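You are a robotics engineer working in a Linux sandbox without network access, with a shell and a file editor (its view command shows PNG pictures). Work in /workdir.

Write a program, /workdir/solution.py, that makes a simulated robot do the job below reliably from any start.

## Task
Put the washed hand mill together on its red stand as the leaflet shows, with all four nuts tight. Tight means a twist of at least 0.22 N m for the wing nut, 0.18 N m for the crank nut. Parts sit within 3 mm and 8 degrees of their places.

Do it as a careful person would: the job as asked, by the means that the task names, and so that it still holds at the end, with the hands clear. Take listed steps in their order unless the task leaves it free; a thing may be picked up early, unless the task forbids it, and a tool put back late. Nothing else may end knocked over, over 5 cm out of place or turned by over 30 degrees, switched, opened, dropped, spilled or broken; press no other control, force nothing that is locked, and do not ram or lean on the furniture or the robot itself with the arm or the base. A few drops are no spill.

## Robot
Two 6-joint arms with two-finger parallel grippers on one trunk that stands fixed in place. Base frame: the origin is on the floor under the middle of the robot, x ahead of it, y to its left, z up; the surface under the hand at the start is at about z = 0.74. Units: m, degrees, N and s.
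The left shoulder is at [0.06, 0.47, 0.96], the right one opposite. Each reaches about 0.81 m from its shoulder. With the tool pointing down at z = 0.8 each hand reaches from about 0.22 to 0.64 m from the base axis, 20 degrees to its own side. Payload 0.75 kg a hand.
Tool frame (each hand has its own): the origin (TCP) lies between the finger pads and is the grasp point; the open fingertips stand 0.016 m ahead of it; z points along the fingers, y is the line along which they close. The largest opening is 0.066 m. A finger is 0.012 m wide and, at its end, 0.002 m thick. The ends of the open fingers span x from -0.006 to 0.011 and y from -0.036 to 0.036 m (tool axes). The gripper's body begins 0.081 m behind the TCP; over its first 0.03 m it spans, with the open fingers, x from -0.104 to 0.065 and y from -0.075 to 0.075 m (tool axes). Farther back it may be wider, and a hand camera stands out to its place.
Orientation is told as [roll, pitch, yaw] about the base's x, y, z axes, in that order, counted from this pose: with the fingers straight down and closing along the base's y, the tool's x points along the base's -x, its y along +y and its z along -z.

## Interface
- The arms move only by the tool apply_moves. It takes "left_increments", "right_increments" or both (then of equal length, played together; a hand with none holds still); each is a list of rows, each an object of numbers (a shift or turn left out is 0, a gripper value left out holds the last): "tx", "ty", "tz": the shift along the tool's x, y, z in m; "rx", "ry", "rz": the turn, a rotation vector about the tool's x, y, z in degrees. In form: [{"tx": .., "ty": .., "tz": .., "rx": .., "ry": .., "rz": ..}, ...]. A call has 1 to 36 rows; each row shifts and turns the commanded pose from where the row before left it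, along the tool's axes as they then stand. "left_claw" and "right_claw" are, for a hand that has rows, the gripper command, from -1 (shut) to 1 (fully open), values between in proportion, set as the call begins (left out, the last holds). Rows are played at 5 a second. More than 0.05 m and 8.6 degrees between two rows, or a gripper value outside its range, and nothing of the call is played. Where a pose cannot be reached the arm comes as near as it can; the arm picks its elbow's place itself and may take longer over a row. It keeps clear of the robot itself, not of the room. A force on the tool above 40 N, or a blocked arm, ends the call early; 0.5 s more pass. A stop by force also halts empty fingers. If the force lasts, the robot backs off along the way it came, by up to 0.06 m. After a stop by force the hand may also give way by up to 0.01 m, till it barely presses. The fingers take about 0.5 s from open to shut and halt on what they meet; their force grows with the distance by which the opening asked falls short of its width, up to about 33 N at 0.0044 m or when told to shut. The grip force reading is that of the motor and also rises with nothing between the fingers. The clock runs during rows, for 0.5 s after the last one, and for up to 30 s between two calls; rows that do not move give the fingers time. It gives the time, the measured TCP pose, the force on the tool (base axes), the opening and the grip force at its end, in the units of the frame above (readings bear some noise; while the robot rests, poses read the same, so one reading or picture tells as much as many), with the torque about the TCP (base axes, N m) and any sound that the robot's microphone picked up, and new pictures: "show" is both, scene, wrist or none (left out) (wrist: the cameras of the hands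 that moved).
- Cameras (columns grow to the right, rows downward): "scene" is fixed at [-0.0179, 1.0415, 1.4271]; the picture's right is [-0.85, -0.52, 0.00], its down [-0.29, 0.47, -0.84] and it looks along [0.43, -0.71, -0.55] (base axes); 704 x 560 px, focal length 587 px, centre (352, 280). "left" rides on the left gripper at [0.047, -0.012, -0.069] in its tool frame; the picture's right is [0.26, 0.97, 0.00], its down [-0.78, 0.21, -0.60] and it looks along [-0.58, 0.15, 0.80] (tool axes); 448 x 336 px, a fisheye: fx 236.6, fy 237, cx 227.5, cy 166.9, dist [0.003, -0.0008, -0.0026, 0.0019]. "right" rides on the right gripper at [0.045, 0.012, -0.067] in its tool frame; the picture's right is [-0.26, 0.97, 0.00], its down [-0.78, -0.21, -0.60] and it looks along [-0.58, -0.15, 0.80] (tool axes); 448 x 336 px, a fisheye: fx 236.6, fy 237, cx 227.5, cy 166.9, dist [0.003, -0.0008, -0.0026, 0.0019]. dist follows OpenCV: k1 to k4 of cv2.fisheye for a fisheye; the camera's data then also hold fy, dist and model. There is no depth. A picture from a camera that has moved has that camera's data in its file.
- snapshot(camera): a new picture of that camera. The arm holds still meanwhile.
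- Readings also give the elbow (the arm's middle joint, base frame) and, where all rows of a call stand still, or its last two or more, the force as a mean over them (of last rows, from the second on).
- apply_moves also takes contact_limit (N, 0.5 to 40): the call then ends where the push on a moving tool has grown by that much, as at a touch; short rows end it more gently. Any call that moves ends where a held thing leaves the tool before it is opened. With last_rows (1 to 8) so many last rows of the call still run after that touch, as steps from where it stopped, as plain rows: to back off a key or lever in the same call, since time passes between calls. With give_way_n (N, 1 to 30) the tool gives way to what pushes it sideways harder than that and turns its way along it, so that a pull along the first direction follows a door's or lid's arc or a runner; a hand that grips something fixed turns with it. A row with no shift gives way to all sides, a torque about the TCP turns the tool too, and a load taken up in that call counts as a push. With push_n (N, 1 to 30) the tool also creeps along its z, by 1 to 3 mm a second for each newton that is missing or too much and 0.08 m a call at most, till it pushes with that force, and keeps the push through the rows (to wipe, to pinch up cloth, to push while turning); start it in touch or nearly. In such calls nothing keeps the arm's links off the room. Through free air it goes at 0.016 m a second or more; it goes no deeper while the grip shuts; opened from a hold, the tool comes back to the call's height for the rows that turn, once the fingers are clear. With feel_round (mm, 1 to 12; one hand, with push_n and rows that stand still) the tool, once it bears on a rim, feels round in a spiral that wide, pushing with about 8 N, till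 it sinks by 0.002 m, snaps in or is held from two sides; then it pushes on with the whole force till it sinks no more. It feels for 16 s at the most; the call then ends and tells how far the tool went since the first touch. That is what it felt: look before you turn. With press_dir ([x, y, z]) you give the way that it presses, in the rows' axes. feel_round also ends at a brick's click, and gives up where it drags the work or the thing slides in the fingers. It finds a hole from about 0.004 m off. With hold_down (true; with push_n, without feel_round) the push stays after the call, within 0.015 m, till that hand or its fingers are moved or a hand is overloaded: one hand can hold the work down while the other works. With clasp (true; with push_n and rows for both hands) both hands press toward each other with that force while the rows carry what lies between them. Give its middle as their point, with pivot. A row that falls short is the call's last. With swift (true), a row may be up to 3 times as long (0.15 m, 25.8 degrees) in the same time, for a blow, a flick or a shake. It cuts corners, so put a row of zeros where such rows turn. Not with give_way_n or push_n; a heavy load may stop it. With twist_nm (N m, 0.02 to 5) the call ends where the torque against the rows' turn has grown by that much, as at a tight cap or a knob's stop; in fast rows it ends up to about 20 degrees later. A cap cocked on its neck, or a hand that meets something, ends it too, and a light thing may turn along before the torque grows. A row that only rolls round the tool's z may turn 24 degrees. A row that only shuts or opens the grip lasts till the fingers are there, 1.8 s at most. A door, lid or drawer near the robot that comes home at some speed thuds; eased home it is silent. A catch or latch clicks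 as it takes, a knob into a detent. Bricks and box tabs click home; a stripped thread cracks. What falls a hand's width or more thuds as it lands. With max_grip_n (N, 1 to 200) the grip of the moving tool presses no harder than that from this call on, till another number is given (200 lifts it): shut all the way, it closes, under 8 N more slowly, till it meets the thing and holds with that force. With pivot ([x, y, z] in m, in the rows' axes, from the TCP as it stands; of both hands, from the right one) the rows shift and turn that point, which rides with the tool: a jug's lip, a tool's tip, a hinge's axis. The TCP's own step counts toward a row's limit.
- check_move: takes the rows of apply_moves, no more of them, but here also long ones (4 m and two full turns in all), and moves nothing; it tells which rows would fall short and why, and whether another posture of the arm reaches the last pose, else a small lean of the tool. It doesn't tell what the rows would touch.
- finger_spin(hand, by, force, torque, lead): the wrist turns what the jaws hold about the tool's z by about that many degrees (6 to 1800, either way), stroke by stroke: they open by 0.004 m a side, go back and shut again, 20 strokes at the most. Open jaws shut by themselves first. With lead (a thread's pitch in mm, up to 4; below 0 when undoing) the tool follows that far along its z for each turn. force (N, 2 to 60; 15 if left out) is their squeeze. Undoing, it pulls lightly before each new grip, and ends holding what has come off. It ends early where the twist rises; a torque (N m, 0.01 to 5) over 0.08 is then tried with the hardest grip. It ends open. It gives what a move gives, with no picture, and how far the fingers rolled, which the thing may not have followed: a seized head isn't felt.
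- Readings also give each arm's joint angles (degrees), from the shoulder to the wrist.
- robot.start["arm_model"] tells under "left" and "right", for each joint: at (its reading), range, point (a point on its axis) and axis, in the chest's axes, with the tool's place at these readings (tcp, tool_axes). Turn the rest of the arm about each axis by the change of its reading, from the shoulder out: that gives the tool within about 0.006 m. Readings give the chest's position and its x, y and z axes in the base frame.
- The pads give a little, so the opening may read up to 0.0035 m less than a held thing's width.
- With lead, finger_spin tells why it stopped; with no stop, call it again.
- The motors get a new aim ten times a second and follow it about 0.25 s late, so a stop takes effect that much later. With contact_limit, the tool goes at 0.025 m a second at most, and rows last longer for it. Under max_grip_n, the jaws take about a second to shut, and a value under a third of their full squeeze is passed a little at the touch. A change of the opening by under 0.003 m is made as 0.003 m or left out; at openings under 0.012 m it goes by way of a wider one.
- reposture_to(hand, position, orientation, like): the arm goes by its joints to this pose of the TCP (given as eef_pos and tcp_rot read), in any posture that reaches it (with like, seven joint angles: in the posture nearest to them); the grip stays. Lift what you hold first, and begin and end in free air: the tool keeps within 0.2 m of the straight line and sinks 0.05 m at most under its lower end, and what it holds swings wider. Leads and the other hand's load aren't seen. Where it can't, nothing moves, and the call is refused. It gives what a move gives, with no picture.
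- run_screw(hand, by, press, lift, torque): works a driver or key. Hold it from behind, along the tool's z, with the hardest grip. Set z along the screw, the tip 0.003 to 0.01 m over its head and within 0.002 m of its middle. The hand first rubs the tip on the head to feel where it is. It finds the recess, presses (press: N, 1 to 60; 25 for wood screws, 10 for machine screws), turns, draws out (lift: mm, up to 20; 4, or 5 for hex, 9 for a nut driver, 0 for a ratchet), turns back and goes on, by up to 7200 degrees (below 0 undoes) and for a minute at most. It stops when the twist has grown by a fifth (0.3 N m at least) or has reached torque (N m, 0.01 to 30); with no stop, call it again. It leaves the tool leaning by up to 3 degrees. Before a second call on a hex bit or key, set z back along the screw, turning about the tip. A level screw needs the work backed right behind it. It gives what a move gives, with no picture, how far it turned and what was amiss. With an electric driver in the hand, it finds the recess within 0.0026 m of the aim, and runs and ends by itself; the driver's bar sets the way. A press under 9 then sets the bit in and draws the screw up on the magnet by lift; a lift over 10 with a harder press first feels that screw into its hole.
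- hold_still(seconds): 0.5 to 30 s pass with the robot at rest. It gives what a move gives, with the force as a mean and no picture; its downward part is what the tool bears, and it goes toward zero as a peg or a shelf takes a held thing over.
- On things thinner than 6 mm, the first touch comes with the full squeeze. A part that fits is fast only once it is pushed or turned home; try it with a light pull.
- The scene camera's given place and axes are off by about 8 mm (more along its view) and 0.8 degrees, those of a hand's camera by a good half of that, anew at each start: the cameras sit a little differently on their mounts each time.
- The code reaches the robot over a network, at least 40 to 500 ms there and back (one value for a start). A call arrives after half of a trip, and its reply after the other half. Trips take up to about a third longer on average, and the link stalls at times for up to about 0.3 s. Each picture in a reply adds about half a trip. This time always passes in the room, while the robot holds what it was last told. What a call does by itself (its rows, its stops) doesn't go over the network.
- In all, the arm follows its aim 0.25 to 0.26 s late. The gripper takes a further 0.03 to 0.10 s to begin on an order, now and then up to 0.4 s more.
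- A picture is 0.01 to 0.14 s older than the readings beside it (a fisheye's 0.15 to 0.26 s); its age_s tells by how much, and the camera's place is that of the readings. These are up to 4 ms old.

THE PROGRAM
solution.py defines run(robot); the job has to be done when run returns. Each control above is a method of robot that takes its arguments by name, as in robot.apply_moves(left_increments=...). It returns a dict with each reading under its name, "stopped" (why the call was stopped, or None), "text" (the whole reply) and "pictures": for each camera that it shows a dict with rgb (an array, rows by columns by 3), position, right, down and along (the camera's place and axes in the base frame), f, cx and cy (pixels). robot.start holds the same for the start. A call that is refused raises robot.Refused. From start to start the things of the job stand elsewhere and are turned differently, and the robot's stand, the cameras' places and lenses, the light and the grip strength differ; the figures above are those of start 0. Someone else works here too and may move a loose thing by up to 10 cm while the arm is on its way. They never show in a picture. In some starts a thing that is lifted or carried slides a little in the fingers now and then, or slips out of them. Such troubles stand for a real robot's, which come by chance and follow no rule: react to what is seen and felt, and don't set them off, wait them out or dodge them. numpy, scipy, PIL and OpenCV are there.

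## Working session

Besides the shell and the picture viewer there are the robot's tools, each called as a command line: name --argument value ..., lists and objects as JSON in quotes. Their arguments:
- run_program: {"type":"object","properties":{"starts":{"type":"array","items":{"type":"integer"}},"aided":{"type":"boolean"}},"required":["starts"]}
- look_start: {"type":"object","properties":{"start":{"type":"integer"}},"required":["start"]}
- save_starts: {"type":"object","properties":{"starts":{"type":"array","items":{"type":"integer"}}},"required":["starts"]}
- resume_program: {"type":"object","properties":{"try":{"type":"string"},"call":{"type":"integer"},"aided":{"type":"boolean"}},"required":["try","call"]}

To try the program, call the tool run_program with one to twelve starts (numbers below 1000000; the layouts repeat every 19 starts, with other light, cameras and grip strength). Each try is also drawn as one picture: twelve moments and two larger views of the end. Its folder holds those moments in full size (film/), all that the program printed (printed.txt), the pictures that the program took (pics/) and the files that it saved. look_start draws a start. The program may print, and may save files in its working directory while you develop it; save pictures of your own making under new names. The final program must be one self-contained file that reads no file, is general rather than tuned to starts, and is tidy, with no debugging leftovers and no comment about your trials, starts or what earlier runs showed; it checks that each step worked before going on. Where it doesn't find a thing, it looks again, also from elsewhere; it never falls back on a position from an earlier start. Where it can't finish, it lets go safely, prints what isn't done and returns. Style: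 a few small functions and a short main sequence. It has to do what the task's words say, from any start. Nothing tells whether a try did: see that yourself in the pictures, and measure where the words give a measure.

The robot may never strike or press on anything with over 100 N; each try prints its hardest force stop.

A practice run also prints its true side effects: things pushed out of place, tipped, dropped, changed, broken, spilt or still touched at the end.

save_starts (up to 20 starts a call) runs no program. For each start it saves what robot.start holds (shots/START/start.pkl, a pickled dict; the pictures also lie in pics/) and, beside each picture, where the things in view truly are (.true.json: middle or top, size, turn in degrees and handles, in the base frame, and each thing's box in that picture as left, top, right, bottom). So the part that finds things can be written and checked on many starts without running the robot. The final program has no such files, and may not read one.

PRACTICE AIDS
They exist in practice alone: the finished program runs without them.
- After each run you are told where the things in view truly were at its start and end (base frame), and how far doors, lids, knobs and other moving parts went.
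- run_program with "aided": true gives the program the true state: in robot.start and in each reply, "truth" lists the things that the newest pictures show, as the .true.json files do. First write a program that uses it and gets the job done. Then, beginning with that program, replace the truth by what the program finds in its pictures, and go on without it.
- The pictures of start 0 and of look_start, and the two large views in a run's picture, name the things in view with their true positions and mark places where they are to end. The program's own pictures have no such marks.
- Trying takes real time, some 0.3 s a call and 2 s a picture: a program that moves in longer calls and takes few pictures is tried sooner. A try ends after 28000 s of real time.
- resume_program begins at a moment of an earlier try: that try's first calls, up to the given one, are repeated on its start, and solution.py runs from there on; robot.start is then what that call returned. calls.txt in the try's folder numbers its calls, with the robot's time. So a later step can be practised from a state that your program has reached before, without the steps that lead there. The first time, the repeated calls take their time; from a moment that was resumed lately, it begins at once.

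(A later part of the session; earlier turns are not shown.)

```bash
cd /workdir && cat src/a_geometry.py src/b_arm.py src/c_view.py
```

```text
"""Assembles the hand mill on its stand.

The arms first calibrate themselves on the grain of the table. Every part is then found and measured by
fitting the edges of its model to the hand cameras' pictures: on the table, in the fingers and in its place.
Poses are 4 x 4 matrices in the base frame, in metres; the models are drawn in millimetres.
"""
import itertools

import cv2
import numpy as np
from numpy.linalg import inv, norm
from scipy.spatial.transform import Rotation

TABLE = 0.74
MM = 0.001
DEG = np.pi / 180
UP = np.array([0.0, 0.0, 1.0])


class Trouble(Exception):
    """A step did not work as planned."""


# ---------------------------------------------------------------- poses

def shift(x=0.0, y=0.0, z=0.0):
    pose = np.eye(4)
    pose[:3, 3] = x, y, z
    return pose


def turn(angle, axis=2):
    """A turn about the x, y or z axis, or one for each of many angles."""
    i, j = (axis + 1) % 3, (axis + 2) % 3
    pose = np.zeros(np.shape(angle) + (4, 4))
    pose[..., axis, axis] = pose[..., 3, 3] = 1
    pose[..., i, i] = pose[..., j, j] = np.cos(angle)
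    pose[..., j, i] = np.sin(angle)
    pose[..., i, j] = -pose[..., j, i]
    return pose


def motion(step):
    """The pose of a shift and a rotation vector."""
    pose = shift(*step[:3])
    pose[:3, :3] = cv2.Rodrigues(np.array(step[3:], float))[0]
    return pose


def between(start, end):
    """The shift and rotation vector from one pose to another, in the axes of the first."""
    step = inv(start) @ end
    return np.r_[step[:3, 3], Rotation.from_matrix(step[:3, :3]).as_rotvec()]


def carry(pose, points):
    return np.asarray(points) @ pose[:3, :3].T + pose[:3, 3]


def heading(pose):
    return np.arctan2(pose[1, 0], pose[0, 0])


def lean(pose):
    return np.arccos(np.clip(pose[2, 2], -1, 1))


def wrap(angle, period=2 * np.pi):
    return (angle + period / 2) % period - period / 2


def distance(a, b):
    return norm(a[:3, 3] - b[:3, 3])


def unit(vectors):
    return vectors / (norm(vectors, axis=-1, keepdims=True) + 1e-15)


# ---------------------------------------------------------------- arms

ELBOW, FOREARM, HAND = (0.05955, 0.0, 0.3), 0.3, 0.1997
LIMITS = np.radians([(-100, -60, 21, -110, 14, -170), (100, 66, 165, 110, 121, 170)])
SLACK = np.radians([0.1, 0.7, 0.45, 0.25, 0.3, 0.2])
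SAG = np.radians([0.0, 0.45, 0.35, 0.0, -0.6, 0.0])
ERROR_SPREAD = np.r_[[1.5 * DEG] * 6, [8 * MM] * 3, [0.5 * DEG] * 3, [2 * MM] * 3, [0.3 * DEG] * 2]
OPENING = 66 * MM


def chain(q):
    """The tool's pose in the shoulder's frame, for one set of joint angles or for many."""
    a = np.moveaxis(q, -1, 0)
    return (turn(a[0]) @ turn(a[1], 1) @ shift(*ELBOW) @ turn(a[2], 1) @ shift(z=FOREARM)
            @ turn(a[3]) @ turn(a[4], 1) @ turn(a[5]) @ shift(z=HAND))


def unchain(pose):
    """The joint angles for tool poses in the shoulder's frame; not numbers where a pose is too far."""
    x, y, z = np.moveaxis(pose[..., :3, 3] - HAND * pose[..., :3, 2], -1, 0)
    upper, crook, pan = norm(ELBOW), np.arctan2(ELBOW[0], ELBOW[2]), np.arctan2(y, x)
    with np.errstate(invalid='ignore'):
        bend = np.arccos((x * x + y * y + z * z - upper ** 2 - FOREARM ** 2) / (2 * upper * FOREARM))
    pitch = np.arctan2(np.hypot(x, y), z) - np.arctan2(FOREARM * np.sin(bend), upper + FOREARM * np.cos(bend))
    wrist = turn(-pitch - bend, 1) @ turn(-pan) @ pose
    return np.stack([pan, pitch - crook, bend + crook, np.arctan2(wrist[..., 1, 2], wrist[..., 0, 2]),
                     np.arccos(np.clip(wrist[..., 2, 2], -1, 1)),
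                     np.arctan2(wrist[..., 2, 1], -wrist[..., 2, 0])], -1)


def reachable(q):
    return np.all((q > LIMITS[0]) & (q < LIMITS[1]), axis=-1)


def picture_pose(picture):
    pose = shift(*picture['position'])
    pose[:3, :3] = Rotation.from_matrix(np.c_[picture['right'], picture['down'], picture['along']]).as_matrix()
    return pose


class Arm:
    """One arm. `error` holds what calibration finds: joint offsets, the camera's mount, the shoulder's place.
    `lead` holds how far each joint's order must run ahead of it, downward and upward, to overcome friction."""

    def __init__(self, robot, side):
        self.robot, self.side = robot, side
        self.outward = 1 if side == 'left' else -1
        self.shoulder = shift(0.06, 0.47 * self.outward, 0.96)
        self.error = np.zeros(len(ERROR_SPREAD))
        self.lead = np.array([-SAG - SLACK, -SAG + SLACK])
        self.read(robot.start)
        self.order = self.q - SAG
        self.mount = inv(self.shoulder @ chain(self.q)) @ picture_pose(robot.start['pictures'][side])

    def read(self, reply):
        pose = shift(*reply[self.side + '_eef_pos'])
        pose[:3, :3] = Rotation.from_euler('xyz', reply[self.side + '_tcp_rot'], degrees=True).as_matrix()
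        angles = np.delete(np.radians(reply[self.side + '_joint angles']), 2)
        angles[[0, 3, 5]] *= -self.outward
        self.q = self.blend(angles, pose @ turn(np.pi, 1))
        self.gap = reply[self.side + '_finger_gap']
        self.reply = reply

    def blend(self, q, pose):
        """The joint angles that agree best with both the angles and the tool pose as read."""
        here, weight = chain(q), np.array([3, 3, 3, 1, 1, 1])
        slope = np.array([between(here, there) for there in chain(q + 1e-5 * np.eye(6))]) * weight / 1e-5
        miss = between(self.shoulder @ here, pose) * weight
        return q + np.linalg.solve(slope @ slope.T + np.eye(6), slope @ miss)

    def base(self, error):
        return self.shoulder @ motion(np.r_[error[12:], 0])

    def tool(self, q=None):
        """Where the tool truly is."""
        return self.base(self.error) @ chain((self.q if q is None else q) + self.error[:6])

    def camera(self, q, error):
        return self.base(error) @ chain(q + error[:6]) @ self.mount @ motion(error[6:12])

    def joints(self, pose):
        return unchain(inv(self.base(self.error)) @ pose) - self.error[:6]

    def bearing(self, point):
        return np.arctan2(point[1] - self.shoulder[1, 3], point[0] - self.shoulder[0, 3])

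    def call(self, orders, rest=0, claw=None, **options):
        """Plays joint orders as rows, then some rows at rest."""
        poses = chain(np.array([self.order, *orders]))
        steps = [between(a, b) / np.repeat([1, DEG], 3) for a, b in zip(poses, poses[1:])] + [np.zeros(6)] * rest
        rows = [dict(zip(('tx', 'ty', 'tz', 'rx', 'ry', 'rz'), step.tolist())) for step in steps]
        if claw is not None:
            options[self.side + '_claw'] = float(claw)
        self.order = orders[-1] if len(orders) else self.order
        for first in range(0, len(rows), 36):
            wanted = {k: v for k, v in options.items() if k != 'show' or first + 36 >= len(rows)}
            self.read(self.robot.apply_moves(**{self.side + '_increments': rows[first:first + 36]}, **wanted))
            if self.reply['stopped'] or 'out of reach' in self.reply['text']:
                self.order = self.q.copy()
                raise Trouble(f"the {self.side} arm was stopped ({self.reply['stopped'] or 'out of reach'})")

    def follow(self, path, pace=40 * MM, rest=1, free=True, **options):
        """Goes through joint postures, with at most `pace` a row. In free air it learns the leads."""
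        orders, last, order, side = [], self.q, self.order, np.zeros(6)
        for q in path:
            side = np.where(abs(q - last) > 0.03 * DEG, np.sign(q - last), side)
            aim = q + self.lead.mean(0) + side * (self.lead[1] - self.lead[0]) / 2
            probe = chain(np.linspace(order, aim, 9))
            steps = np.array([between(a, b) for a, b in zip(probe, probe[1:])]) * 8
            rows = max(norm(steps[:, :3], axis=1).max() / pace, norm(steps[:, 3:], axis=1).max() / (8 * DEG))
            orders += list(np.linspace(order, aim, int(rows) + 2)[1:])
            last, order = q, aim
        far = abs(last - self.q).max() > 8 * DEG
        self.call(orders, rest, **options)
        if free:
            miss = (last - self.q) * abs(side)
            self.lead += np.array([far | (side < 0), far | (side > 0)]) * miss * (1.0 if far else 0.7)
            slack = np.clip((self.lead[1] - self.lead[0]) / 2, 0.3 * SLACK, 2.5 * SLACK)
            self.lead = self.lead.mean(0) + np.array([-slack, slack])

    def look(self):
        self.call([], 1, show='wrist')
        return View(self)


# ---------------------------------------------------------------- pictures and calibration

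class View:
    """The newest picture of an arm's fisheye camera."""

    def __init__(self, arm):
        picture = arm.reply['pictures'][arm.side]
        self.arm, self.gap, self.rgb = arm, arm.gap, np.ascontiguousarray(picture['rgb'][..., :3], np.uint8)
        self.focal = np.array([picture['f'], picture['fy']])
        self.centre = np.array([picture['cx'], picture['cy']])
        self.bend = np.r_[np.array(picture['dist'])[::-1], 1]
        self.q = arm.blend(arm.q, picture_pose(picture) @ inv(arm.mount))
        self.pose = arm.camera(self.q, arm.error)

    @property
    def eye(self):
        return self.pose[:3, 3]

    def project(self, points):
        local = (points - self.eye) @ self.pose[:3, :3]
        aside = np.hypot(local[..., 0], local[..., 1]) + 1e-12
        angle = np.minimum(np.arctan2(aside, local[..., 2]), 1.4)
        scale = angle * np.polyval(self.bend, angle * angle) / aside
        return self.centre + self.focal * local[..., :2] * scale[..., None]

    def sample(self, image, pixels, outside=0):
        """The image's values at these pixels."""
        spots = pixels.reshape(-1, pixels.shape[-2], 2).astype(np.float32)
        values = cv2.remap(image, spots, None, cv2.INTER_LINEAR, borderValue=[outside] * 4)
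        return values.reshape(pixels.shape[:-1] + image.shape[2:])


def chroma(rgb):
    """Logarithms of red over green, of green over blue and of the brightness."""
    level = np.log(cv2.GaussianBlur(rgb.astype(np.float32), (0, 0), 0.8) + 6)
    return np.dstack([level[..., 0] - level[..., 1], level[..., 1] - level[..., 2], level.mean(2)])


def wood_colour(views):
    colours = np.vstack([chroma(view.rgb)[:170:4, ::4].reshape(-1, 3) for view in views])
    return np.median(colours[(colours[:, 2] > 4) & (colours[:, 1] > 0.1)], axis=0)


def grain_map(view, wood):
    """The table's grain as seen from above in 1 mm cells: the map, where it is valid, and its first cell."""
    colour = chroma(view.rgb) - wood
    bare = (abs(colour[..., 0]) < 0.12) & (abs(colour[..., 1]) < 0.2) & (colour[..., 2] > -0.9)
    bare = cv2.erode(bare.astype(np.uint8), np.ones((5, 5), np.uint8)).astype(np.float32)
    first = np.round(view.eye[:2] / MM).astype(int) - 300
    points = np.dstack([*((np.mgrid[:600, :600] + first[:, None, None]) * MM), np.full((600, 600), TABLE)])
    pixels = view.project(points)
    valid = view.sample(bare, pixels) > 0.99
    valid &= norm(points - view.eye, axis=2) ** 2 / (view.eye[2] - TABLE) < 2.8 * MM * view.focal[0]
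    weight = valid.astype(np.float32)
    grey = view.sample(np.log(view.rgb[..., 1:].mean(2, dtype=np.float32) + 8), pixels) * weight
    fine, broad = [cv2.GaussianBlur(grey, (0, 0), s) / (cv2.GaussianBlur(weight, (0, 0), s) + 1e-4) for s in (1, 6)]
    return ((fine - broad) * weight).astype(np.float16), cv2.blur(weight, (41, 41)) > 0.88, first


def match_grain(one, other, radius, half=20):
    """Patches of grain found in both maps: their two places and how sharply they are fixed."""
    cells = np.argwhere(one[1][::24, ::24]) * 24
    theirs = cells + one[2] - other[2]
    inside = (np.minimum(cells - half, theirs - half - radius).min(1) >= 0)
    inside &= np.maximum(cells + half, theirs + half + radius).max(1) < 600
    for (i, j), (k, m) in zip(cells[inside], theirs[inside]):
        if not other[1][k, m]:
            continue
        patch = one[0][i - half:i + half + 1, j - half:j + half + 1]
        area = other[0][k - half - radius:k + half + radius + 1, m - half - radius:m + half + radius + 1]
        score = cv2.matchTemplate(area.astype(np.float32), patch.astype(np.float32), cv2.TM_CCOEFF_NORMED)
        y, x = np.unravel_index(score.argmax(), score.shape)
        if score[y, x] < 0.7 or min(y, x) < 1 or max(y, x) >= 2 * radius:
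            continue
        s = score[y - 1:y + 2, x - 1:x + 2]
        skew = (s[0, 2] + s[2, 0] - s[0, 0] - s[2, 2]) / 4
        curve = np.array([[2 * s[1, 1] - s[0, 1] - s[2, 1], skew], [skew, 2 * s[1, 1] - s[1, 0] - s[1, 2]]])
        sharp, axes = np.linalg.eigh(curve)
        if sharp[0] > 1e-4:
            fine = np.clip(np.linalg.solve(curve, [s[2, 1] - s[0, 1], s[1, 2] - s[1, 0]]) / 2, -1, 1)
            there = other[2] + (k + y - radius, m + x - radius) + fine
            yield (one[2] + (i, j)) * MM, there * MM, (axes * np.sqrt(sharp / 0.1)).T


def grain_ties(views, radius):
    """For pairs of overlapping views: the rays of the second to shared patches, and matrices that turn the
    first one's lines of sight to these patches into misses, in units of their accuracy."""
    woods = {arm: wood_colour([v for v in views if v.arm is arm]) for arm in {v.arm for v in views}}
    maps = [grain_map(view, woods[view.arm]) for view in views]
    areas = [set(map(tuple, (np.argwhere(m[1][::20, ::20]) * 20 + m[2]) // 20)) for m in maps]
    ties = []
    for i, view in enumerate(views):
        partners = sorted(set(range(len(views))) - {i}, key=lambda j: -len(areas[i] & areas[j]))
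        for j in partners[:4] + [j for j in partners[4:] if views[j].arm is not view.arm][:2]:
            found = list(match_grain(maps[i], maps[j], radius))
            if found:
                mine, theirs, sharp = map(np.array, zip(*found))
                mine, theirs = [np.c_[p, np.full(len(p), TABLE)] - v.eye for p, v in ((mine, view), (theirs, views[j]))]
                flatten = np.dstack([np.tile(np.eye(2), (len(mine), 1, 1)), -mine[:, :2] / mine[:, 2:]])
                gauge = sharp @ flatten @ view.pose[:3, :3] * norm(mine, axis=1)[:, None, None] / (0.3 * MM)
                ties.append((np.full(len(mine), i), np.full(len(mine), j), theirs @ views[j].pose[:3, :3], gauge))
    if not ties:
        raise Trouble("the table's grain cannot be made out")
    return [np.concatenate(column) for column in zip(*ties)]


def calibrate(arms, views, radii=(45, 30, 10, 5)):
    """Finds the arms' errors that make the table's grain agree between all views."""
    def misses(errors):
        errors = dict(zip(arms, errors.reshape(len(arms), -1)))
        poses = np.array([view.arm.camera(view.q, errors[view.arm]) for view in views])
        a, b = poses[first], poses[second]
        sight = np.einsum('nij,nj->ni', b[:, :3, :3], rays)
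        points = b[:, :3, 3] + sight * (TABLE - b[:, 2:3, 3]) / sight[:, 2:]
        return np.einsum('nij,nj->ni', gauge, unit(np.einsum('nji,nj->ni', a[:, :3, :3], points - a[:, :3, 3])))

    errors = np.concatenate([arm.error for arm in arms])
    prior = np.tile(ERROR_SPREAD, len(arms)) ** -2
    for radius in radii:
        first, second, rays, gauge = grain_ties(views, radius)
        miss = misses(errors)
        slope = np.array([(misses(errors + step) - miss).ravel() for step in 1e-6 * np.eye(len(errors))]) / 1e-6
        for scale in np.geomspace(2 * radius, 1.2, 20):
            size = (miss ** 2).sum(1) / scale ** 2
            weighted = slope * np.repeat(1 / (1 + size) / (1 + size / 9), 2) / max(1, scale / 3) ** 2
            errors = errors - np.linalg.solve(weighted @ slope.T + np.diag(prior), weighted @ miss.ravel() + prior * errors)
            miss = misses(errors)
        for arm, error in zip(arms, errors.reshape(len(arms), -1)):
            arm.error = error
        for view in views:
            view.pose = view.arm.camera(view.q, view.arm.error)
    return np.median(norm(miss, axis=1))
```

```bash
cd /workdir && cat dev/rec.py dev/geo.py dev/mock.py
```

```text
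# development helpers: loads the modules, logs replies, watchdog
sys_=__import__("sys"); sys_.path.insert(0,"/workdir/dev")
import glob,pickle,signal,time,sys,os
def load_src(g,upto='z'):
    for f in sorted(glob.glob('/workdir/src/*.py')):
        if os.path.basename(f)[0]<=upto: exec(compile(open(f).read(),f,'exec'),g)
def watchdog(sec):
    def _dog(*a): raise RuntimeError('watchdog')
    signal.signal(signal.SIGALRM,_dog); signal.alarm(sec)
class Rec:
    def __init__(s,robot,name='log.pkl'):
        s.robot=robot; s.start=robot.start; s.Refused=robot.Refused; s.f=open(name,'wb'); s.n=0; s.note(('start',{},robot.start)); s.truth=robot.start.get('truth')
    def note(s,x): pickle.dump(x,s.f); s.f.flush()
    def __getattr__(s,n):
        def f(**k):
            r=getattr(s.robot,n)(**k); s.n+=1; s.note((n,k,dict(r))); s.last=r
            return r
        return f
def readlog(path):
    f=open(path,'rb'); out=[]
    try:
        while True: out.append(pickle.load(f))
    except EOFError: return out
class Fake:
    def __init__(s,start): s.start=start; s.Refused=ValueError
def rowvec(w): return np.array([w.get(a,0) for a in('tx','ty','tz')]+[w.get(a,0)*DEG for a in('rx','ry','rz')])
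def survey_of(path):
    L=readlog(path); rb=Fake(L[0][2]); arms={s:Arm(rb,s) for s in('left','right')}; views=[]
    for k,e in enumerate(L):
        if e[0]=='view': a=arms[e[1]]; a.read(L[k-1][2]); v=View(a); v.truth=L[k-1][2].get('truth'); views.append(v)
    return arms,views
def rundir(n): return glob.glob(f'/workdir/runs/00[89]_start{n}')[0]
def cal_of(n):
    arms,views=survey_of(rundir(n)+'/log.pkl'); E=pickle.load(open(rundir(n)+'/err.pkl','rb'))
    for s,a in arms.items(): a.error=E[s]
    for v in views: v.pose=v.arm.camera(v.q,v.arm.error)
    return arms,views
from util import sheet,save,plots
import numpy as np, cv2
from scipy.spatial.transform import Rotation as Rot
from util import proj,ray,camR,onplane
def frame(p=(0,0,0),R=np.eye(3)):
    T=np.eye(4); T[:3,:3]=R; T[:3,3]=p; return T
def rv(v): return Rot.from_rotvec(v).as_matrix()
def turn(deg,axis=2): return frame(R=rv(np.eye(3)[axis]*np.radians(deg)))
def tr(T,X): return np.asarray(X)@T[:3,:3].T+T[:3,3]
def lathe(profile,n=24,at=(0,0),arc=None):
    """rings (radius, z[, 6]) in mm from the bottom outward, up and inward; a hexagon's radius is to its flats"""
    a=np.radians(np.linspace(*arc,n) if arc else np.arange(n)*360/n); rings=[]
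    for r,z,*hexa in profile:
        rr=max(r,0.01)/(np.cos(a%(np.pi/3)-np.pi/6) if hexa else 1)
        rings.append(np.c_[at[0]+rr*np.cos(a),at[1]+rr*np.sin(a),np.full(n,z)])
    m=len(rings); k=np.arange(m*n).reshape(m,n); u=np.roll(k,-1,0)
    Q=np.stack([k,np.roll(k,-1,1),np.roll(u,-1,1),u],-1)
    Q=np.vstack([Q[:,:-1].reshape(-1,4),k[:,0],k[::-1,-1]]) if arc else Q.reshape(-1,4)
    return np.vstack(rings)/1000,Q
def slab(outline,lo,hi,T=np.eye(4)):
    """a convex outline (x, z) in mm, anticlockwise and with an even count, from y = lo to hi"""
    o=np.array(outline,float); n=len(o); V=np.vstack([np.c_[o[:,0],np.full(n,y),o[:,1]] for y in(lo,hi)]); i=np.arange(n); j=np.roll(i,-1)
    fan=np.array([[0,c,c+1,c+2] for c in range(1,n-2,2)])
    return tr(T,V/1000),np.vstack([np.c_[i,i+n,j+n,j],fan,fan[:,::-1]+n])
def box(x0,x1,half,z0,z1,T=np.eye(4)): return slab([(x0,z0),(x1,z0),(x1,z1),(x0,z1)],-half,half,T)
class Shape:
    def __init__(s,*solids,step=0.002):
        off=np.cumsum([0]+[len(v) for v,_ in solids]); s.V=V=np.vstack([v for v,_ in solids]); Q=np.vstack([q+o for (_,q),o in zip(solids,off)])
        N=np.cross(V[Q[:,2]]-V[Q[:,0]],V[Q[:,3]]-V[Q[:,1]]); N/=np.linalg.norm(N,axis=1,keepdims=True)+1e-30
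        s.tri=np.vstack([Q[:,:3],Q[:,[0,2,3]]])
        E=np.sort(np.c_[Q.ravel(),np.roll(Q,-1,1).ravel()],1); o=np.lexsort(E.T); E=E[o[::2]]; n1,n2=N[o[::2]//4],N[o[1::2]//4]
        bend=(n1*n2).sum(1); length=np.linalg.norm(V[E[:,1]]-V[E[:,0]],axis=1)
        cnt=np.where((bend<0.9999)&(length>2e-4),np.maximum(1,np.round(length/step)),0).astype(int); i=np.repeat(np.arange(len(E)),cnt)
        s.t=((np.arange(len(i))-np.repeat(np.cumsum(cnt)-cnt,cnt)+0.5)/cnt[i])[:,None]; s.E=E[i]; s.n1,s.n2,s.sharp=n1[i],n2[i],bend[i]<0.8
        s.P=V[s.E[:,0]]*(1-s.t)+V[s.E[:,1]]*s.t; s.D=(V[s.E[:,1]]-V[s.E[:,0]])/length[i,None]; s.w=np.minimum(1,length[i]/cnt[i]/step)
    def hides(s,eye,X,slack=4e-4):
        A=s.V[s.tri]-eye; C=np.cross(np.roll(A,-1,1),np.roll(A,-2,1)); det=(C[:,0]*A[:,0]).sum(1); f=det<-1e-13
        d=X-eye; lam=((C[f]/det[f,None,None]).transpose(1,0,2).astype(np.float32)@d.T.astype(np.float32))
        return ((lam.min(0)>0.002)&(lam.sum(0)>1+slack/np.linalg.norm(d,axis=1))).any(0)
    def seen(s,eye):
        f1,f2=((eye-s.P)*s.n1).sum(1)>0,((eye-s.P)*s.n2).sum(1)>0
        i=np.flatnonzero((f1!=f2)|(s.sharp&f1)); return i[~s.hides(eye,s.P[i])]
def grads(p):
    if 'g' not in p:
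        f=cv2.GaussianBlur(p['rgb'].astype(np.float32),(0,0),0.6); p['g']=[cv2.Scharr(f,-1,*d,scale=1/32) for d in((1,0),(0,1))]
    return p['g']
def strength(p,uv,n):
    u=uv.astype(np.float32); gx,gy=[cv2.remap(g,u[...,0],u[...,1],cv2.INTER_CUBIC) for g in grads(p)]
    nx,ny=n[:,0,None,None],n[:,1,None,None]
    return np.maximum(np.linalg.norm(gx*nx+gy*ny,axis=-1)-0.7*np.linalg.norm(gx*ny-gy*nx,axis=-1),0)
def normals(p,X,D):
    uv=proj(p,X); t=proj(p,X+D*1e-4)-uv; l=np.linalg.norm(t,axis=1,keepdims=True)+1e-9; return uv,t[:,::-1]/l*[1,-1],l[:,0]
def peaks(p,uv,n,R):
    s=np.arange(-R,R+0.1,0.5); g=strength(p,uv[:,None]+s[:,None]*n[:,None],n)
    a,b,c=g[:,:-2],g[:,1:-1],g[:,2:]; pk=(b>a)&(b>=c)
    return s[1:-1]+0.25*(a-c)/np.minimum(a-2*b+c,-1e-6)*pk,np.where(pk,b*b/(b*b+36)*np.sqrt(b/20),0)
def inview(p,uv):
    ok=(uv[:,0]>3)&(uv[:,1]>3)&(uv[:,0]<p['rgb'].shape[1]-4)&(uv[:,1]<p['rgb'].shape[0]-4)
    if 'block' in p: ok[ok]&=~p['block'][uv[ok,1].astype(int),uv[ok,0].astype(int)]
    return ok
def overlay(p,items,scale=4,size=None,center=None):
    pts=[]
    for sh,T in items:
        i=sh.seen(tr(np.linalg.inv(T),p['position'])); pts.append(proj(p,tr(T,sh.P[i])))
    u=np.vstack(pts); c=(u.min(0)+u.max(0))/2 if center is None else np.array(center)
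    if size: scale=size/(np.ptp(u,axis=0).max()*1.15+6) if center is None else scale
    size=size or 400
    M=np.array([[scale,0,size/2-c[0]*scale],[0,scale,size/2-c[1]*scale]]); im=cv2.warpAffine(p['rgb'],M,(size,size),flags=cv2.INTER_CUBIC)
    for k,u in enumerate(pts):
        for x in (u-c)*scale+size/2: cv2.circle(im,(int(x[0]*16),int(x[1]*16)),14,[(0,255,255),(255,0,255),(0,255,0)][k%3],-1,cv2.LINE_AA,4)
    return im
def fitdims(build,dims,free,T,pics,pose=(0,1,5),R=6,sigs=(3,2,1.3,0.9,0.7,0.6,0.6)):
    dims=dict(dims); T=T.copy()
    for sig in sigs:
        sh=build(**dims); dP=[]
        for k in free:
            V=build(**{**dims,k:dims[k]+0.01}).V; dP.append((V[sh.E[:,0]]*(1-sh.t)+V[sh.E[:,1]]*sh.t-sh.P)*100)
        Js=[];S=[];W=[];Ww=[]
        for p in pics:
            i=sh.seen(tr(np.linalg.inv(T),p['position'])); X=tr(T,sh.P[i]); uv,n,l=normals(p,X,sh.D[i]@T[:3,:3].T); ok=inview(p,uv); i,X,uv,n=i[ok],X[ok],uv[ok],n[ok]
            if len(i)<3: continue
            G=np.stack([((proj(p,X+e*1e-5)-uv)*n).sum(1)/1e-5 for e in np.eye(3)],1)
            Jp=np.c_[G*1e-3,np.cross(X-T[:3,3],G)*np.radians(1)][:,list(pose)]
            Js.append(np.c_[Jp,np.array([(d[i]@T[:3,:3].T*G).sum(1) for d in dP]).reshape(len(free),len(i)).T]); s,w=peaks(p,uv,n,R); S.append(s);W.append(w);Ww.append(sh.w[i])
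        J,S,W,Ww=np.vstack(Js),np.vstack(S),np.vstack(W),np.concatenate(Ww); x=np.zeros(J.shape[1])
        for it in range(6):
            a=W*np.exp(-0.5*((S-(J@x)[:,None])/sig)**2); tot=a.sum(1); w=tot/(tot+0.15)*Ww; y=(a*S).sum(1)/(tot+1e-9)
            H=J.T@(J*w[:,None])+np.eye(len(x))*0.5; x=np.linalg.solve(H,J.T@(w*y))
        d=np.zeros(6); d[list(pose)]=x[:len(pose)]; T[:3,3]+=d[:3]*1e-3; T[:3,:3]=rv(np.radians(d[3:]))@T[:3,:3]
        for k,v in zip(free,x[len(pose):]): dims[k]+=v
    print('  pose',np.round(T[:3,3],4),'yaw %.1f'%np.degrees(np.arctan2(T[1,0],T[0,0])),'tilt %.1f'%np.degrees(np.arccos(min(1,T[2,2]))),'support %.2f rms %.2f'%(w.sum()/Ww.sum(),np.sqrt((w*(y-J@x)**2).sum()/w.sum())),{k:round(float(dims[k]),2) for k in free})
    return dims,T
import sys,pickle,os,json,numpy as np
exec(open('/workdir/dev/rec.py').read()); G={}; load_src(G,'b')
from scipy.spatial.transform import Rotation as Rot
class Mock:
    Refused=ValueError
    def __init__(s,n):
        s.start=pickle.load(open(f'/workdir/shots/{n}/start.pkl','rb')); s.start['truth']=json.load(open(f'/workdir/shots/{n}/pics/000_scene.true.json'))['things']
        s.A={h:G['Arm'](s,h) for h in('left','right')}; s.P={h:G['chain'](a.q) for h,a in s.A.items()}; s.n=0; s.pics=0; s.rows=0
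    def apply_moves(s,**k):
        s.n+=1; r=dict(s.start); s.pics+= 'show' in k
        for h in s.P:
            for w in k.get(h+'_increments',[]):
                v=np.array([w.get(a,0) for a in('tx','ty','tz','rx','ry','rz')]); assert np.linalg.norm(v[:3])<=0.05 and np.linalg.norm(v[3:])<=8.6,v
                s.P[h]=s.P[h]@G['motion'](np.r_[v[:3],np.radians(v[3:])]); s.rows+=1
            T=s.A[h].shoulder@s.P[h]; r[h+'_eef_pos']=T[:3,3]; r[h+'_tcp_rot']=Rot.from_matrix((T@G['turn'](np.pi,1))[:3,:3]).as_euler('xyz',degrees=True)
            q=np.degrees(G['unchain'](s.P[h])); q[[0,3,5]]*=-s.A[h].outward; r[h+'_joint angles']=np.insert(q,2,0)
        return r
    def __getattr__(s,n): return lambda **k: s.apply_moves()
os.chdir('/workdir/tmp'); g={}; exec(open('/workdir/solution.py').read(),g); m=Mock(int(sys.argv[1])); g['run'](m); print('calls',m.n,'pics',m.pics,'rows',m.rows)
```

```bash
cd /workdir && cat dev/util.py dev/m1.py tmp/mos.py tmp/g1.py solution.py; cat shots/0/pics/000_scene.true.json | head -c 3000
```

```text
import json, numpy as np, cv2
from PIL import Image
def loadpic(path):
    p=json.load(open(path.replace('.png','.json')))
    for k in ('position','right','down','along','dist'):
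        if k in p: p[k]=np.array(p[k],float)
    p['rgb']=np.array(Image.open(path).convert('RGB'))
    return p
def camR(p): return np.array([p['right'],p['down'],p['along']]).T
def proj(p,X):
    q=(np.asarray(X,float)-p['position'])@camR(p)
    if p.get('model')=='fisheye':
        r=np.hypot(q[...,0],q[...,1])+1e-12; t=np.arctan2(r,q[...,2]); k=p['dist']
        d=t*(1+k[0]*t**2+k[1]*t**4+k[2]*t**6+k[3]*t**8)
        return np.stack([p['cx']+p['f']*d*q[...,0]/r,p['cy']+p['fy']*d*q[...,1]/r],-1)
    return np.stack([p['cx']+p['f']*q[...,0]/q[...,2],p['cy']+p['f']*q[...,1]/q[...,2]],-1)
def ray(p,uv):
    uv=np.asarray(uv,float)
    x=(uv[...,0]-p['cx'])/p['f']; y=(uv[...,1]-p['cy'])/p.get('fy',p['f'])
    if p.get('model')=='fisheye':
        d=np.hypot(x,y)+1e-12; t=d.copy(); k=p['dist']
        for _ in range(6): t=d/(1+k[0]*t**2+k[1]*t**4+k[2]*t**6+k[3]*t**8)
        q=np.stack([np.sin(t)*x/d,np.sin(t)*y/d,np.cos(t)],-1)
    else:
        q=np.stack([x,y,np.ones_like(x)],-1); q/=np.linalg.norm(q,axis=-1,keepdims=True)
    return q@camR(p).T
def onplane(p,uv,z):
    d=ray(p,uv); return p['position']+d*((z-p['position'][2])/d[...,2])[...,None]
def sheet(ims,cols,scale=1):
    h=max(i.shape[0] for i in ims); w=max(i.shape[1] for i in ims)
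    rows=(len(ims)+cols-1)//cols
    W=np.zeros((rows*h,cols*w,3),np.uint8)
    for k,i in enumerate(ims): W[(k//cols)*h:(k//cols)*h+i.shape[0],(k%cols)*w:(k%cols)*w+i.shape[1]]=i
    if scale!=1: W=cv2.resize(W,None,fx=scale,fy=scale,interpolation=cv2.INTER_CUBIC if scale>1 else cv2.INTER_AREA)
    return W
def save(path,im): Image.fromarray(im).save(path)
def plots(series,path,w=330,h=200,cols=4):
    ims=[]
    for title,curves in series:
        im=np.full((h,w,3),255,np.uint8); P=np.vstack([np.c_[c[0],c[1]] for c in curves]); lo,hi=P.min(0),P.max(0)+1e-9
        for k,c in enumerate(curves):
            u=(np.c_[c[0],c[1]]-lo)/(hi-lo)*[w-20,-(h-40)]+[10,h-10]; col=[(200,0,0),(0,130,0),(0,0,220),(200,120,0),(150,0,150),(0,150,150)][k%6]
            if len(c)<3: cv2.polylines(im,[u.astype(np.int32)],False,col,1,cv2.LINE_AA)
            for x in u: cv2.circle(im,(int(x[0]),int(x[1])),2,col,-1)
        cv2.putText(im,f'{title} x[{lo[0]:.3g},{hi[0]:.3g}] y[{lo[1]:.3g},{hi[1]:.3g}]',(3,14),0,0.42,(0,0,0),1,cv2.LINE_AA); cv2.rectangle(im,(0,0),(w-1,h-1),(150,150,150)); ims.append(im)
    save(path,sheet(ims,cols))
import sys,pickle; sys.path.insert(0,'/workdir/dev')
from geo import *; from util import *
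PR=pickle.load(open('runs/006_start0/cal.pkl','rb')); PL=pickle.load(open('runs/006_start10/cal.pkl','rb'))
def tagged(P,t): return [p for p in P if p['tag']==t]
def coarse(sh,T,pics,rng=0.012,yaws=(0,),st=0.001):
    best=(-1,None); g=np.arange(-rng,rng+1e-6,st); D=np.stack([*np.meshgrid(g,g),np.zeros((len(g),)*2)],-1).reshape(-1,3)
    for y in yaws:
        U=frame(T[:3,3])@turn(y)@frame(R=T[:3,:3]); sc=0
        for p in pics:
            i=sh.seen(tr(np.linalg.inv(U),p['position']))[::2]; X=tr(U,sh.P[i]); uv,n,l=normals(p,X,sh.D[i]@U[:3,:3].T)
            s=strength(p,proj(p,X[:,None]+D),n); sc=sc+(s/(s+8)).mean(0)
        if sc.max()>best[0]: best=(sc.max(),frame(D[sc.argmax()])@U)
    return best[1]
def go(name,build,dims,free,pos,pics,yaws=(0,),R0=np.eye(3),pose=(0,1,5),show=(0,2,3),rng=0.012,size=330):
    print(name); T=coarse(build(**dims),frame(pos,R0),pics[:5],rng,yaws); d,T=fitdims(build,dims,free,T,pics,pose)
    return [overlay(pics[i],[(build(**d),T)],size=size) for i in show],d,T
def crop(p,c,rad,size=330):
    u=proj(p,np.array(c)); d=np.linalg.norm(np.array(c)-p['position']); s=size/(2*rad/d*237)
    M=np.array([[s,0,size/2-u[0]*s],[0,s,size/2-u[1]*s]]); return cv2.warpAffine(p['rgb'],M,(size,size),flags=cv2.INTER_CUBIC)
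exec(open('/workdir/dev/rec.py').read()); load_src(globals())
ims=[]
for n in map(int,sys.argv[1:]):
    arms,views=cal_of(n)
    g=np.dstack([*np.meshgrid(np.arange(0.82,0.2,-0.002),np.arange(0.95,-0.65,-0.002),indexing='ij')]); P=np.dstack([g,np.full(g.shape[:2],TABLE+0.008)])
    S=[];W=[]
    for a in arms.values():
        V=[v for v in views if v.arm is a]; fm=cv2.dilate((np.percentile([v.rgb.max(2) for v in V],90,axis=0)<75).astype(np.uint8),np.ones((7,7),np.uint8)); wood=wood_colour(V)
        gain=np.array([200,160,105])/np.exp(wood[2]+np.array([2*wood[0]+wood[1],wood[1]-wood[0],-wood[0]-2*wood[1]])/3)
        for v in V:
            uv=v.project(P); ok=v.sample(1-fm.astype(np.float32),uv)>0.99; d=P-v.eye; w=ok*(abs(d[...,2])/norm(d,axis=2))**8
            S.append(v.sample(v.rgb,uv)*gain); W.append(w)
    S=np.array(S);W=np.array(W); im=np.clip((S*W[...,None]).sum(0)/(W.sum(0)[...,None]+1e-9),0,255).astype(np.uint8)
    cv2.putText(im,str(n),(5,25),0,0.9,(255,255,255),2); ims.append(im)
save('tmp/a.png',sheet(ims,2))
exec(open('/workdir/dev/rec.py').read()); load_src(globals())
np.set_printoptions(precision=2,suppress=True,linewidth=200,formatter={'float':lambda x:'%5.2f'%x})
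out=pickle.load(open(f'runs/011_start0/noise.pkl','rb'))
for k,R in out.items():
    D=np.array([o-q for o,q,t in R])/DEG; print(k,'lag',D.mean(0),'sd',D.std(0)); print('    j0',np.array([q[0]-R[0][1][0] for o,q,t in R])/DEG)
def mk(d): v=View.__new__(View); v.__dict__=d; return v
G=[(T,g,mk(a),mk(b)) for T,g,a,b in pickle.load(open('runs/011_start0/grip.pkl','rb'))]
ims=[]
for T,g,va,vb in G:
    e=carry(inv(T),vb.eye); print(g,e/MM)
    ax=0 if abs(e[1])>abs(e[0]) else 1
    u,z=np.meshgrid(np.arange(-130,100,0.45),np.arange(-200,30,0.45)); P=np.zeros(u.shape+(3,)); P[...,ax]=u*MM; P[...,2]=z*MM
    im=(255*(vb.sample(vb.rgb,vb.project(carry(T,P)))/255)**0.6).astype(np.uint8)
    for t in range(-120,100,20):
        x=int((t+130)/0.45); im[::4,x]=(255,255,0); cv2.putText(im,str(t),(x-10,10),0,0.35,(255,255,0))
    for t in range(-180,30,20):
        y=int((t+200)/0.45); im[y,::4]=(255,255,0); cv2.putText(im,str(t),(2,y),0,0.35,(255,255,0))
    cv2.putText(im,'xy'[ax]+str(np.round(e/MM)),(200,500),0,0.6,(255,0,0),2); ims.append(im)
save('tmp/a.png',sheet(ims,3))
exec(open('/workdir/dev/rec.py').read()); load_src(globals())
np.set_printoptions(precision=2,suppress=True,linewidth=200)
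def posture(arm,az,r,z,out,side,roll):
    pose=turn(az*DEG*arm.outward)@shift(r,0,z-0.96)@turn(side*DEG*arm.outward,0)@turn(np.pi-out*DEG,1)@turn(roll*DEG*arm.outward)
    q=unchain(pose); assert reachable(q),q/DEG
    return q
def run(robot):
    watchdog(900); robot=Rec(robot); E=pickle.load(open(rundir(0)+'/err.pkl','rb'))
    a,b=Arm(robot,'left'),Arm(robot,'right'); a.error,b.error=E['left'],E['right']; out=[]
    b.follow([posture(b,0,0.35,1.05,0,0,0)])
    a.follow([posture(a,-50,0.50,1.0,0,0,0)]); c=a.tool()[:3,3]+[0,0,0.07]
    az=b.bearing(c); R=turn(az)@turn(np.pi-54*DEG,1); cam=R@b.mount; T=shift(*(c-cam[:3,2]*0.235-cam[:3,3]))@R
    q=b.joints(T); assert reachable(q),q/DEG; b.follow([q])
    rel=(az-a.bearing(c))/DEG
    for roll,claw in ((-rel-180,1),(-rel-90,1),(-rel-45,1),(-rel,1),(-rel,0),(-rel,-1),(-rel-90,-1),(-rel+135,1),(-rel+90,1)):
        a.follow([posture(a,-50,0.50,1.0,0,0,np.clip(wrap(-roll,360),-165,165))],claw=claw,rest=6,show='wrist'); va=View(a); vb=b.look(); out.append((a.tool(),a.gap,va,vb))
    for v in out:
        for w in v[2:]: w.arm=None
    pickle.dump([(T,g,va.__dict__,vb.__dict__) for T,g,va,vb in out],open('grip.pkl','wb'))
    b.follow([posture(b,0,0.35,1.05,0,0,0)])
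    d=np.array([1,-1,1,1,1,1])*DEG; out={}
    for name,step,n in (('0.05',0.05,1),('0.02',0.02,1),('0.005',0.005,1),('0.0005',0.0005,1),('0.3/20',0.3,20)):
        q=posture(a,10,0.48,1.0,10,0,0); a.follow([q],free=False); a.call([a.order+2*d],1); R=[]
        for i in range(24 if n==1 else 12):
            a.call(list(np.linspace(a.order,a.order+step*d,n+1)[1:]),0); R.append((a.order.copy(),a.q.copy(),a.reply['time']))
        out[name]=R
    pickle.dump(out,open('noise.pkl','wb'))
{"time_s": 0.0, "things": [{"name": "flanged bush", "centre": [0.313, -0.075, 0.754], "size": [0.034, 0.032, 0.028], "yaw": -81.0, "tilt": 0, "foot_top_z": [0.74, 0.768], "box": [472, 241, 488, 259]}, {"name": "mill shaft", "centre": [0.59, 0.077, 0.825], "size": [0.028, 0.028, 0.163], "yaw": -90.0, "tilt": 0, "foot_top_z": [0.744, 0.907], "box": [332, 185, 345, 245]}, {"name": "meal sweeper", "centre": [0.415, -0.16, 0.751], "size": [0.087, 0.075, 0.023], "yaw": 9.0, "tilt": 0, "foot_top_z": [0.74, 0.763], "box": [430, 217, 466, 239]}, {"name": "round grinding plate", "centre": [0.388, 0.375, 0.749], "size": [0.096, 0.096, 0.018], "yaw": 65.0, "tilt": 0, "foot_top_z": [0.74, 0.758], "box": [319, 339, 374, 378]}, {"name": "feed auger", "centre": [0.398, 0.078, 0.76], "size": [0.036, 0.036, 0.04], "yaw": -66.0, "tilt": 0, "foot_top_z": [0.74, 0.78], "box": [407, 258, 425, 282]}, {"name": "guard ring", "centre": [0.409, 0.538, 0.76], "size": [0.115, 0.111, 0.04], "yaw": 42.0, "tilt": 0, "foot_top_z": [0.74, 0.78], "box": [242, 370, 318, 442]}, {"name": "three-eared grinding plate", "centre": [0.588, 0.525, 0.749], "size": [0.166, 0.147, 0.019], "yaw": 0.0, "tilt": 0, "foot_top_z": [0.74, 0.759], "box": [168, 330, 264, 397]}, {"name": "brass spacer", "centre": [0.509, 0.406, 0.753], "size": [0.018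, 0.018, 0.026], "yaw": -47.0, "tilt": 0, "foot_top_z": [0.74, 0.766], "box": [275, 332, 286, 350]}, {"name": "rubber buffer", "centre": [0.574, -0.127, 0.744], "size": [0.022, 0.022, 0.009], "yaw": -158.0, "tilt": 0, "foot_top_z": [0.74, 0.749], "box": [383, 214, 392, 221]}, {"name": "brass spacer", "centre": [0.393, -0.083, 0.753], "size": [0.018, 0.018, 0.026], "yaw": -90.0, "tilt": 0, "foot_top_z": [0.74, 0.766], "box": [444, 234, 452, 247]}, {"name": "rubber buffer", "centre": [0.53, -0.007, 0.744], "size": [0.022, 0.022, 0.009], "yaw": -175.0, "tilt": 0, "foot_top_z": [0.74, 0.749], "box": [375, 239, 385, 247]}, {"name": "brass spacer", "centre": [0.38, -0.243, 0.753], "size": [0.018, 0.018, 0.026], "yaw": -43.0, "tilt": 0, "foot_top_z": [0.74, 0.766], "box": [474, 208, 483, 221]}, {"name": "rubber buffer", "centre": [0.374, 0.008, 0.744], "size": [0.022, 0.022, 0.009], "yaw": 26.0, "tilt": 0, "foot_top_z": [0.74, 0.749], "box": [434, 260, 445, 268]}, {"name": "mill hopper", "centre": [0.645, 0.721, 0.775], "size": [0.112, 0.112, 0.07], "yaw": -168.0, "tilt": 0, "foot_top_z": [0.74, 0.81], "box": [31, 373, 113, 450]}, {"name": "mill crank", "centre": [0.681, -0.118, 0.77], "size": [0.115, 0.026, 0.06], "yaw": -20.0, "tilt": 0, "foot_top_z": [0.74, 0.8], "box": [333, 182, 365, 219]}, {"name": "wing nut", "centre": [0.525, 0.084, 0.749], "size": [0.039, 0.018, 0.023], "yaw": -155.0, "tilt": 90, "foot_top_z": [0.74, 0.758], "box": [353, 253, 370, 263]}]}
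```

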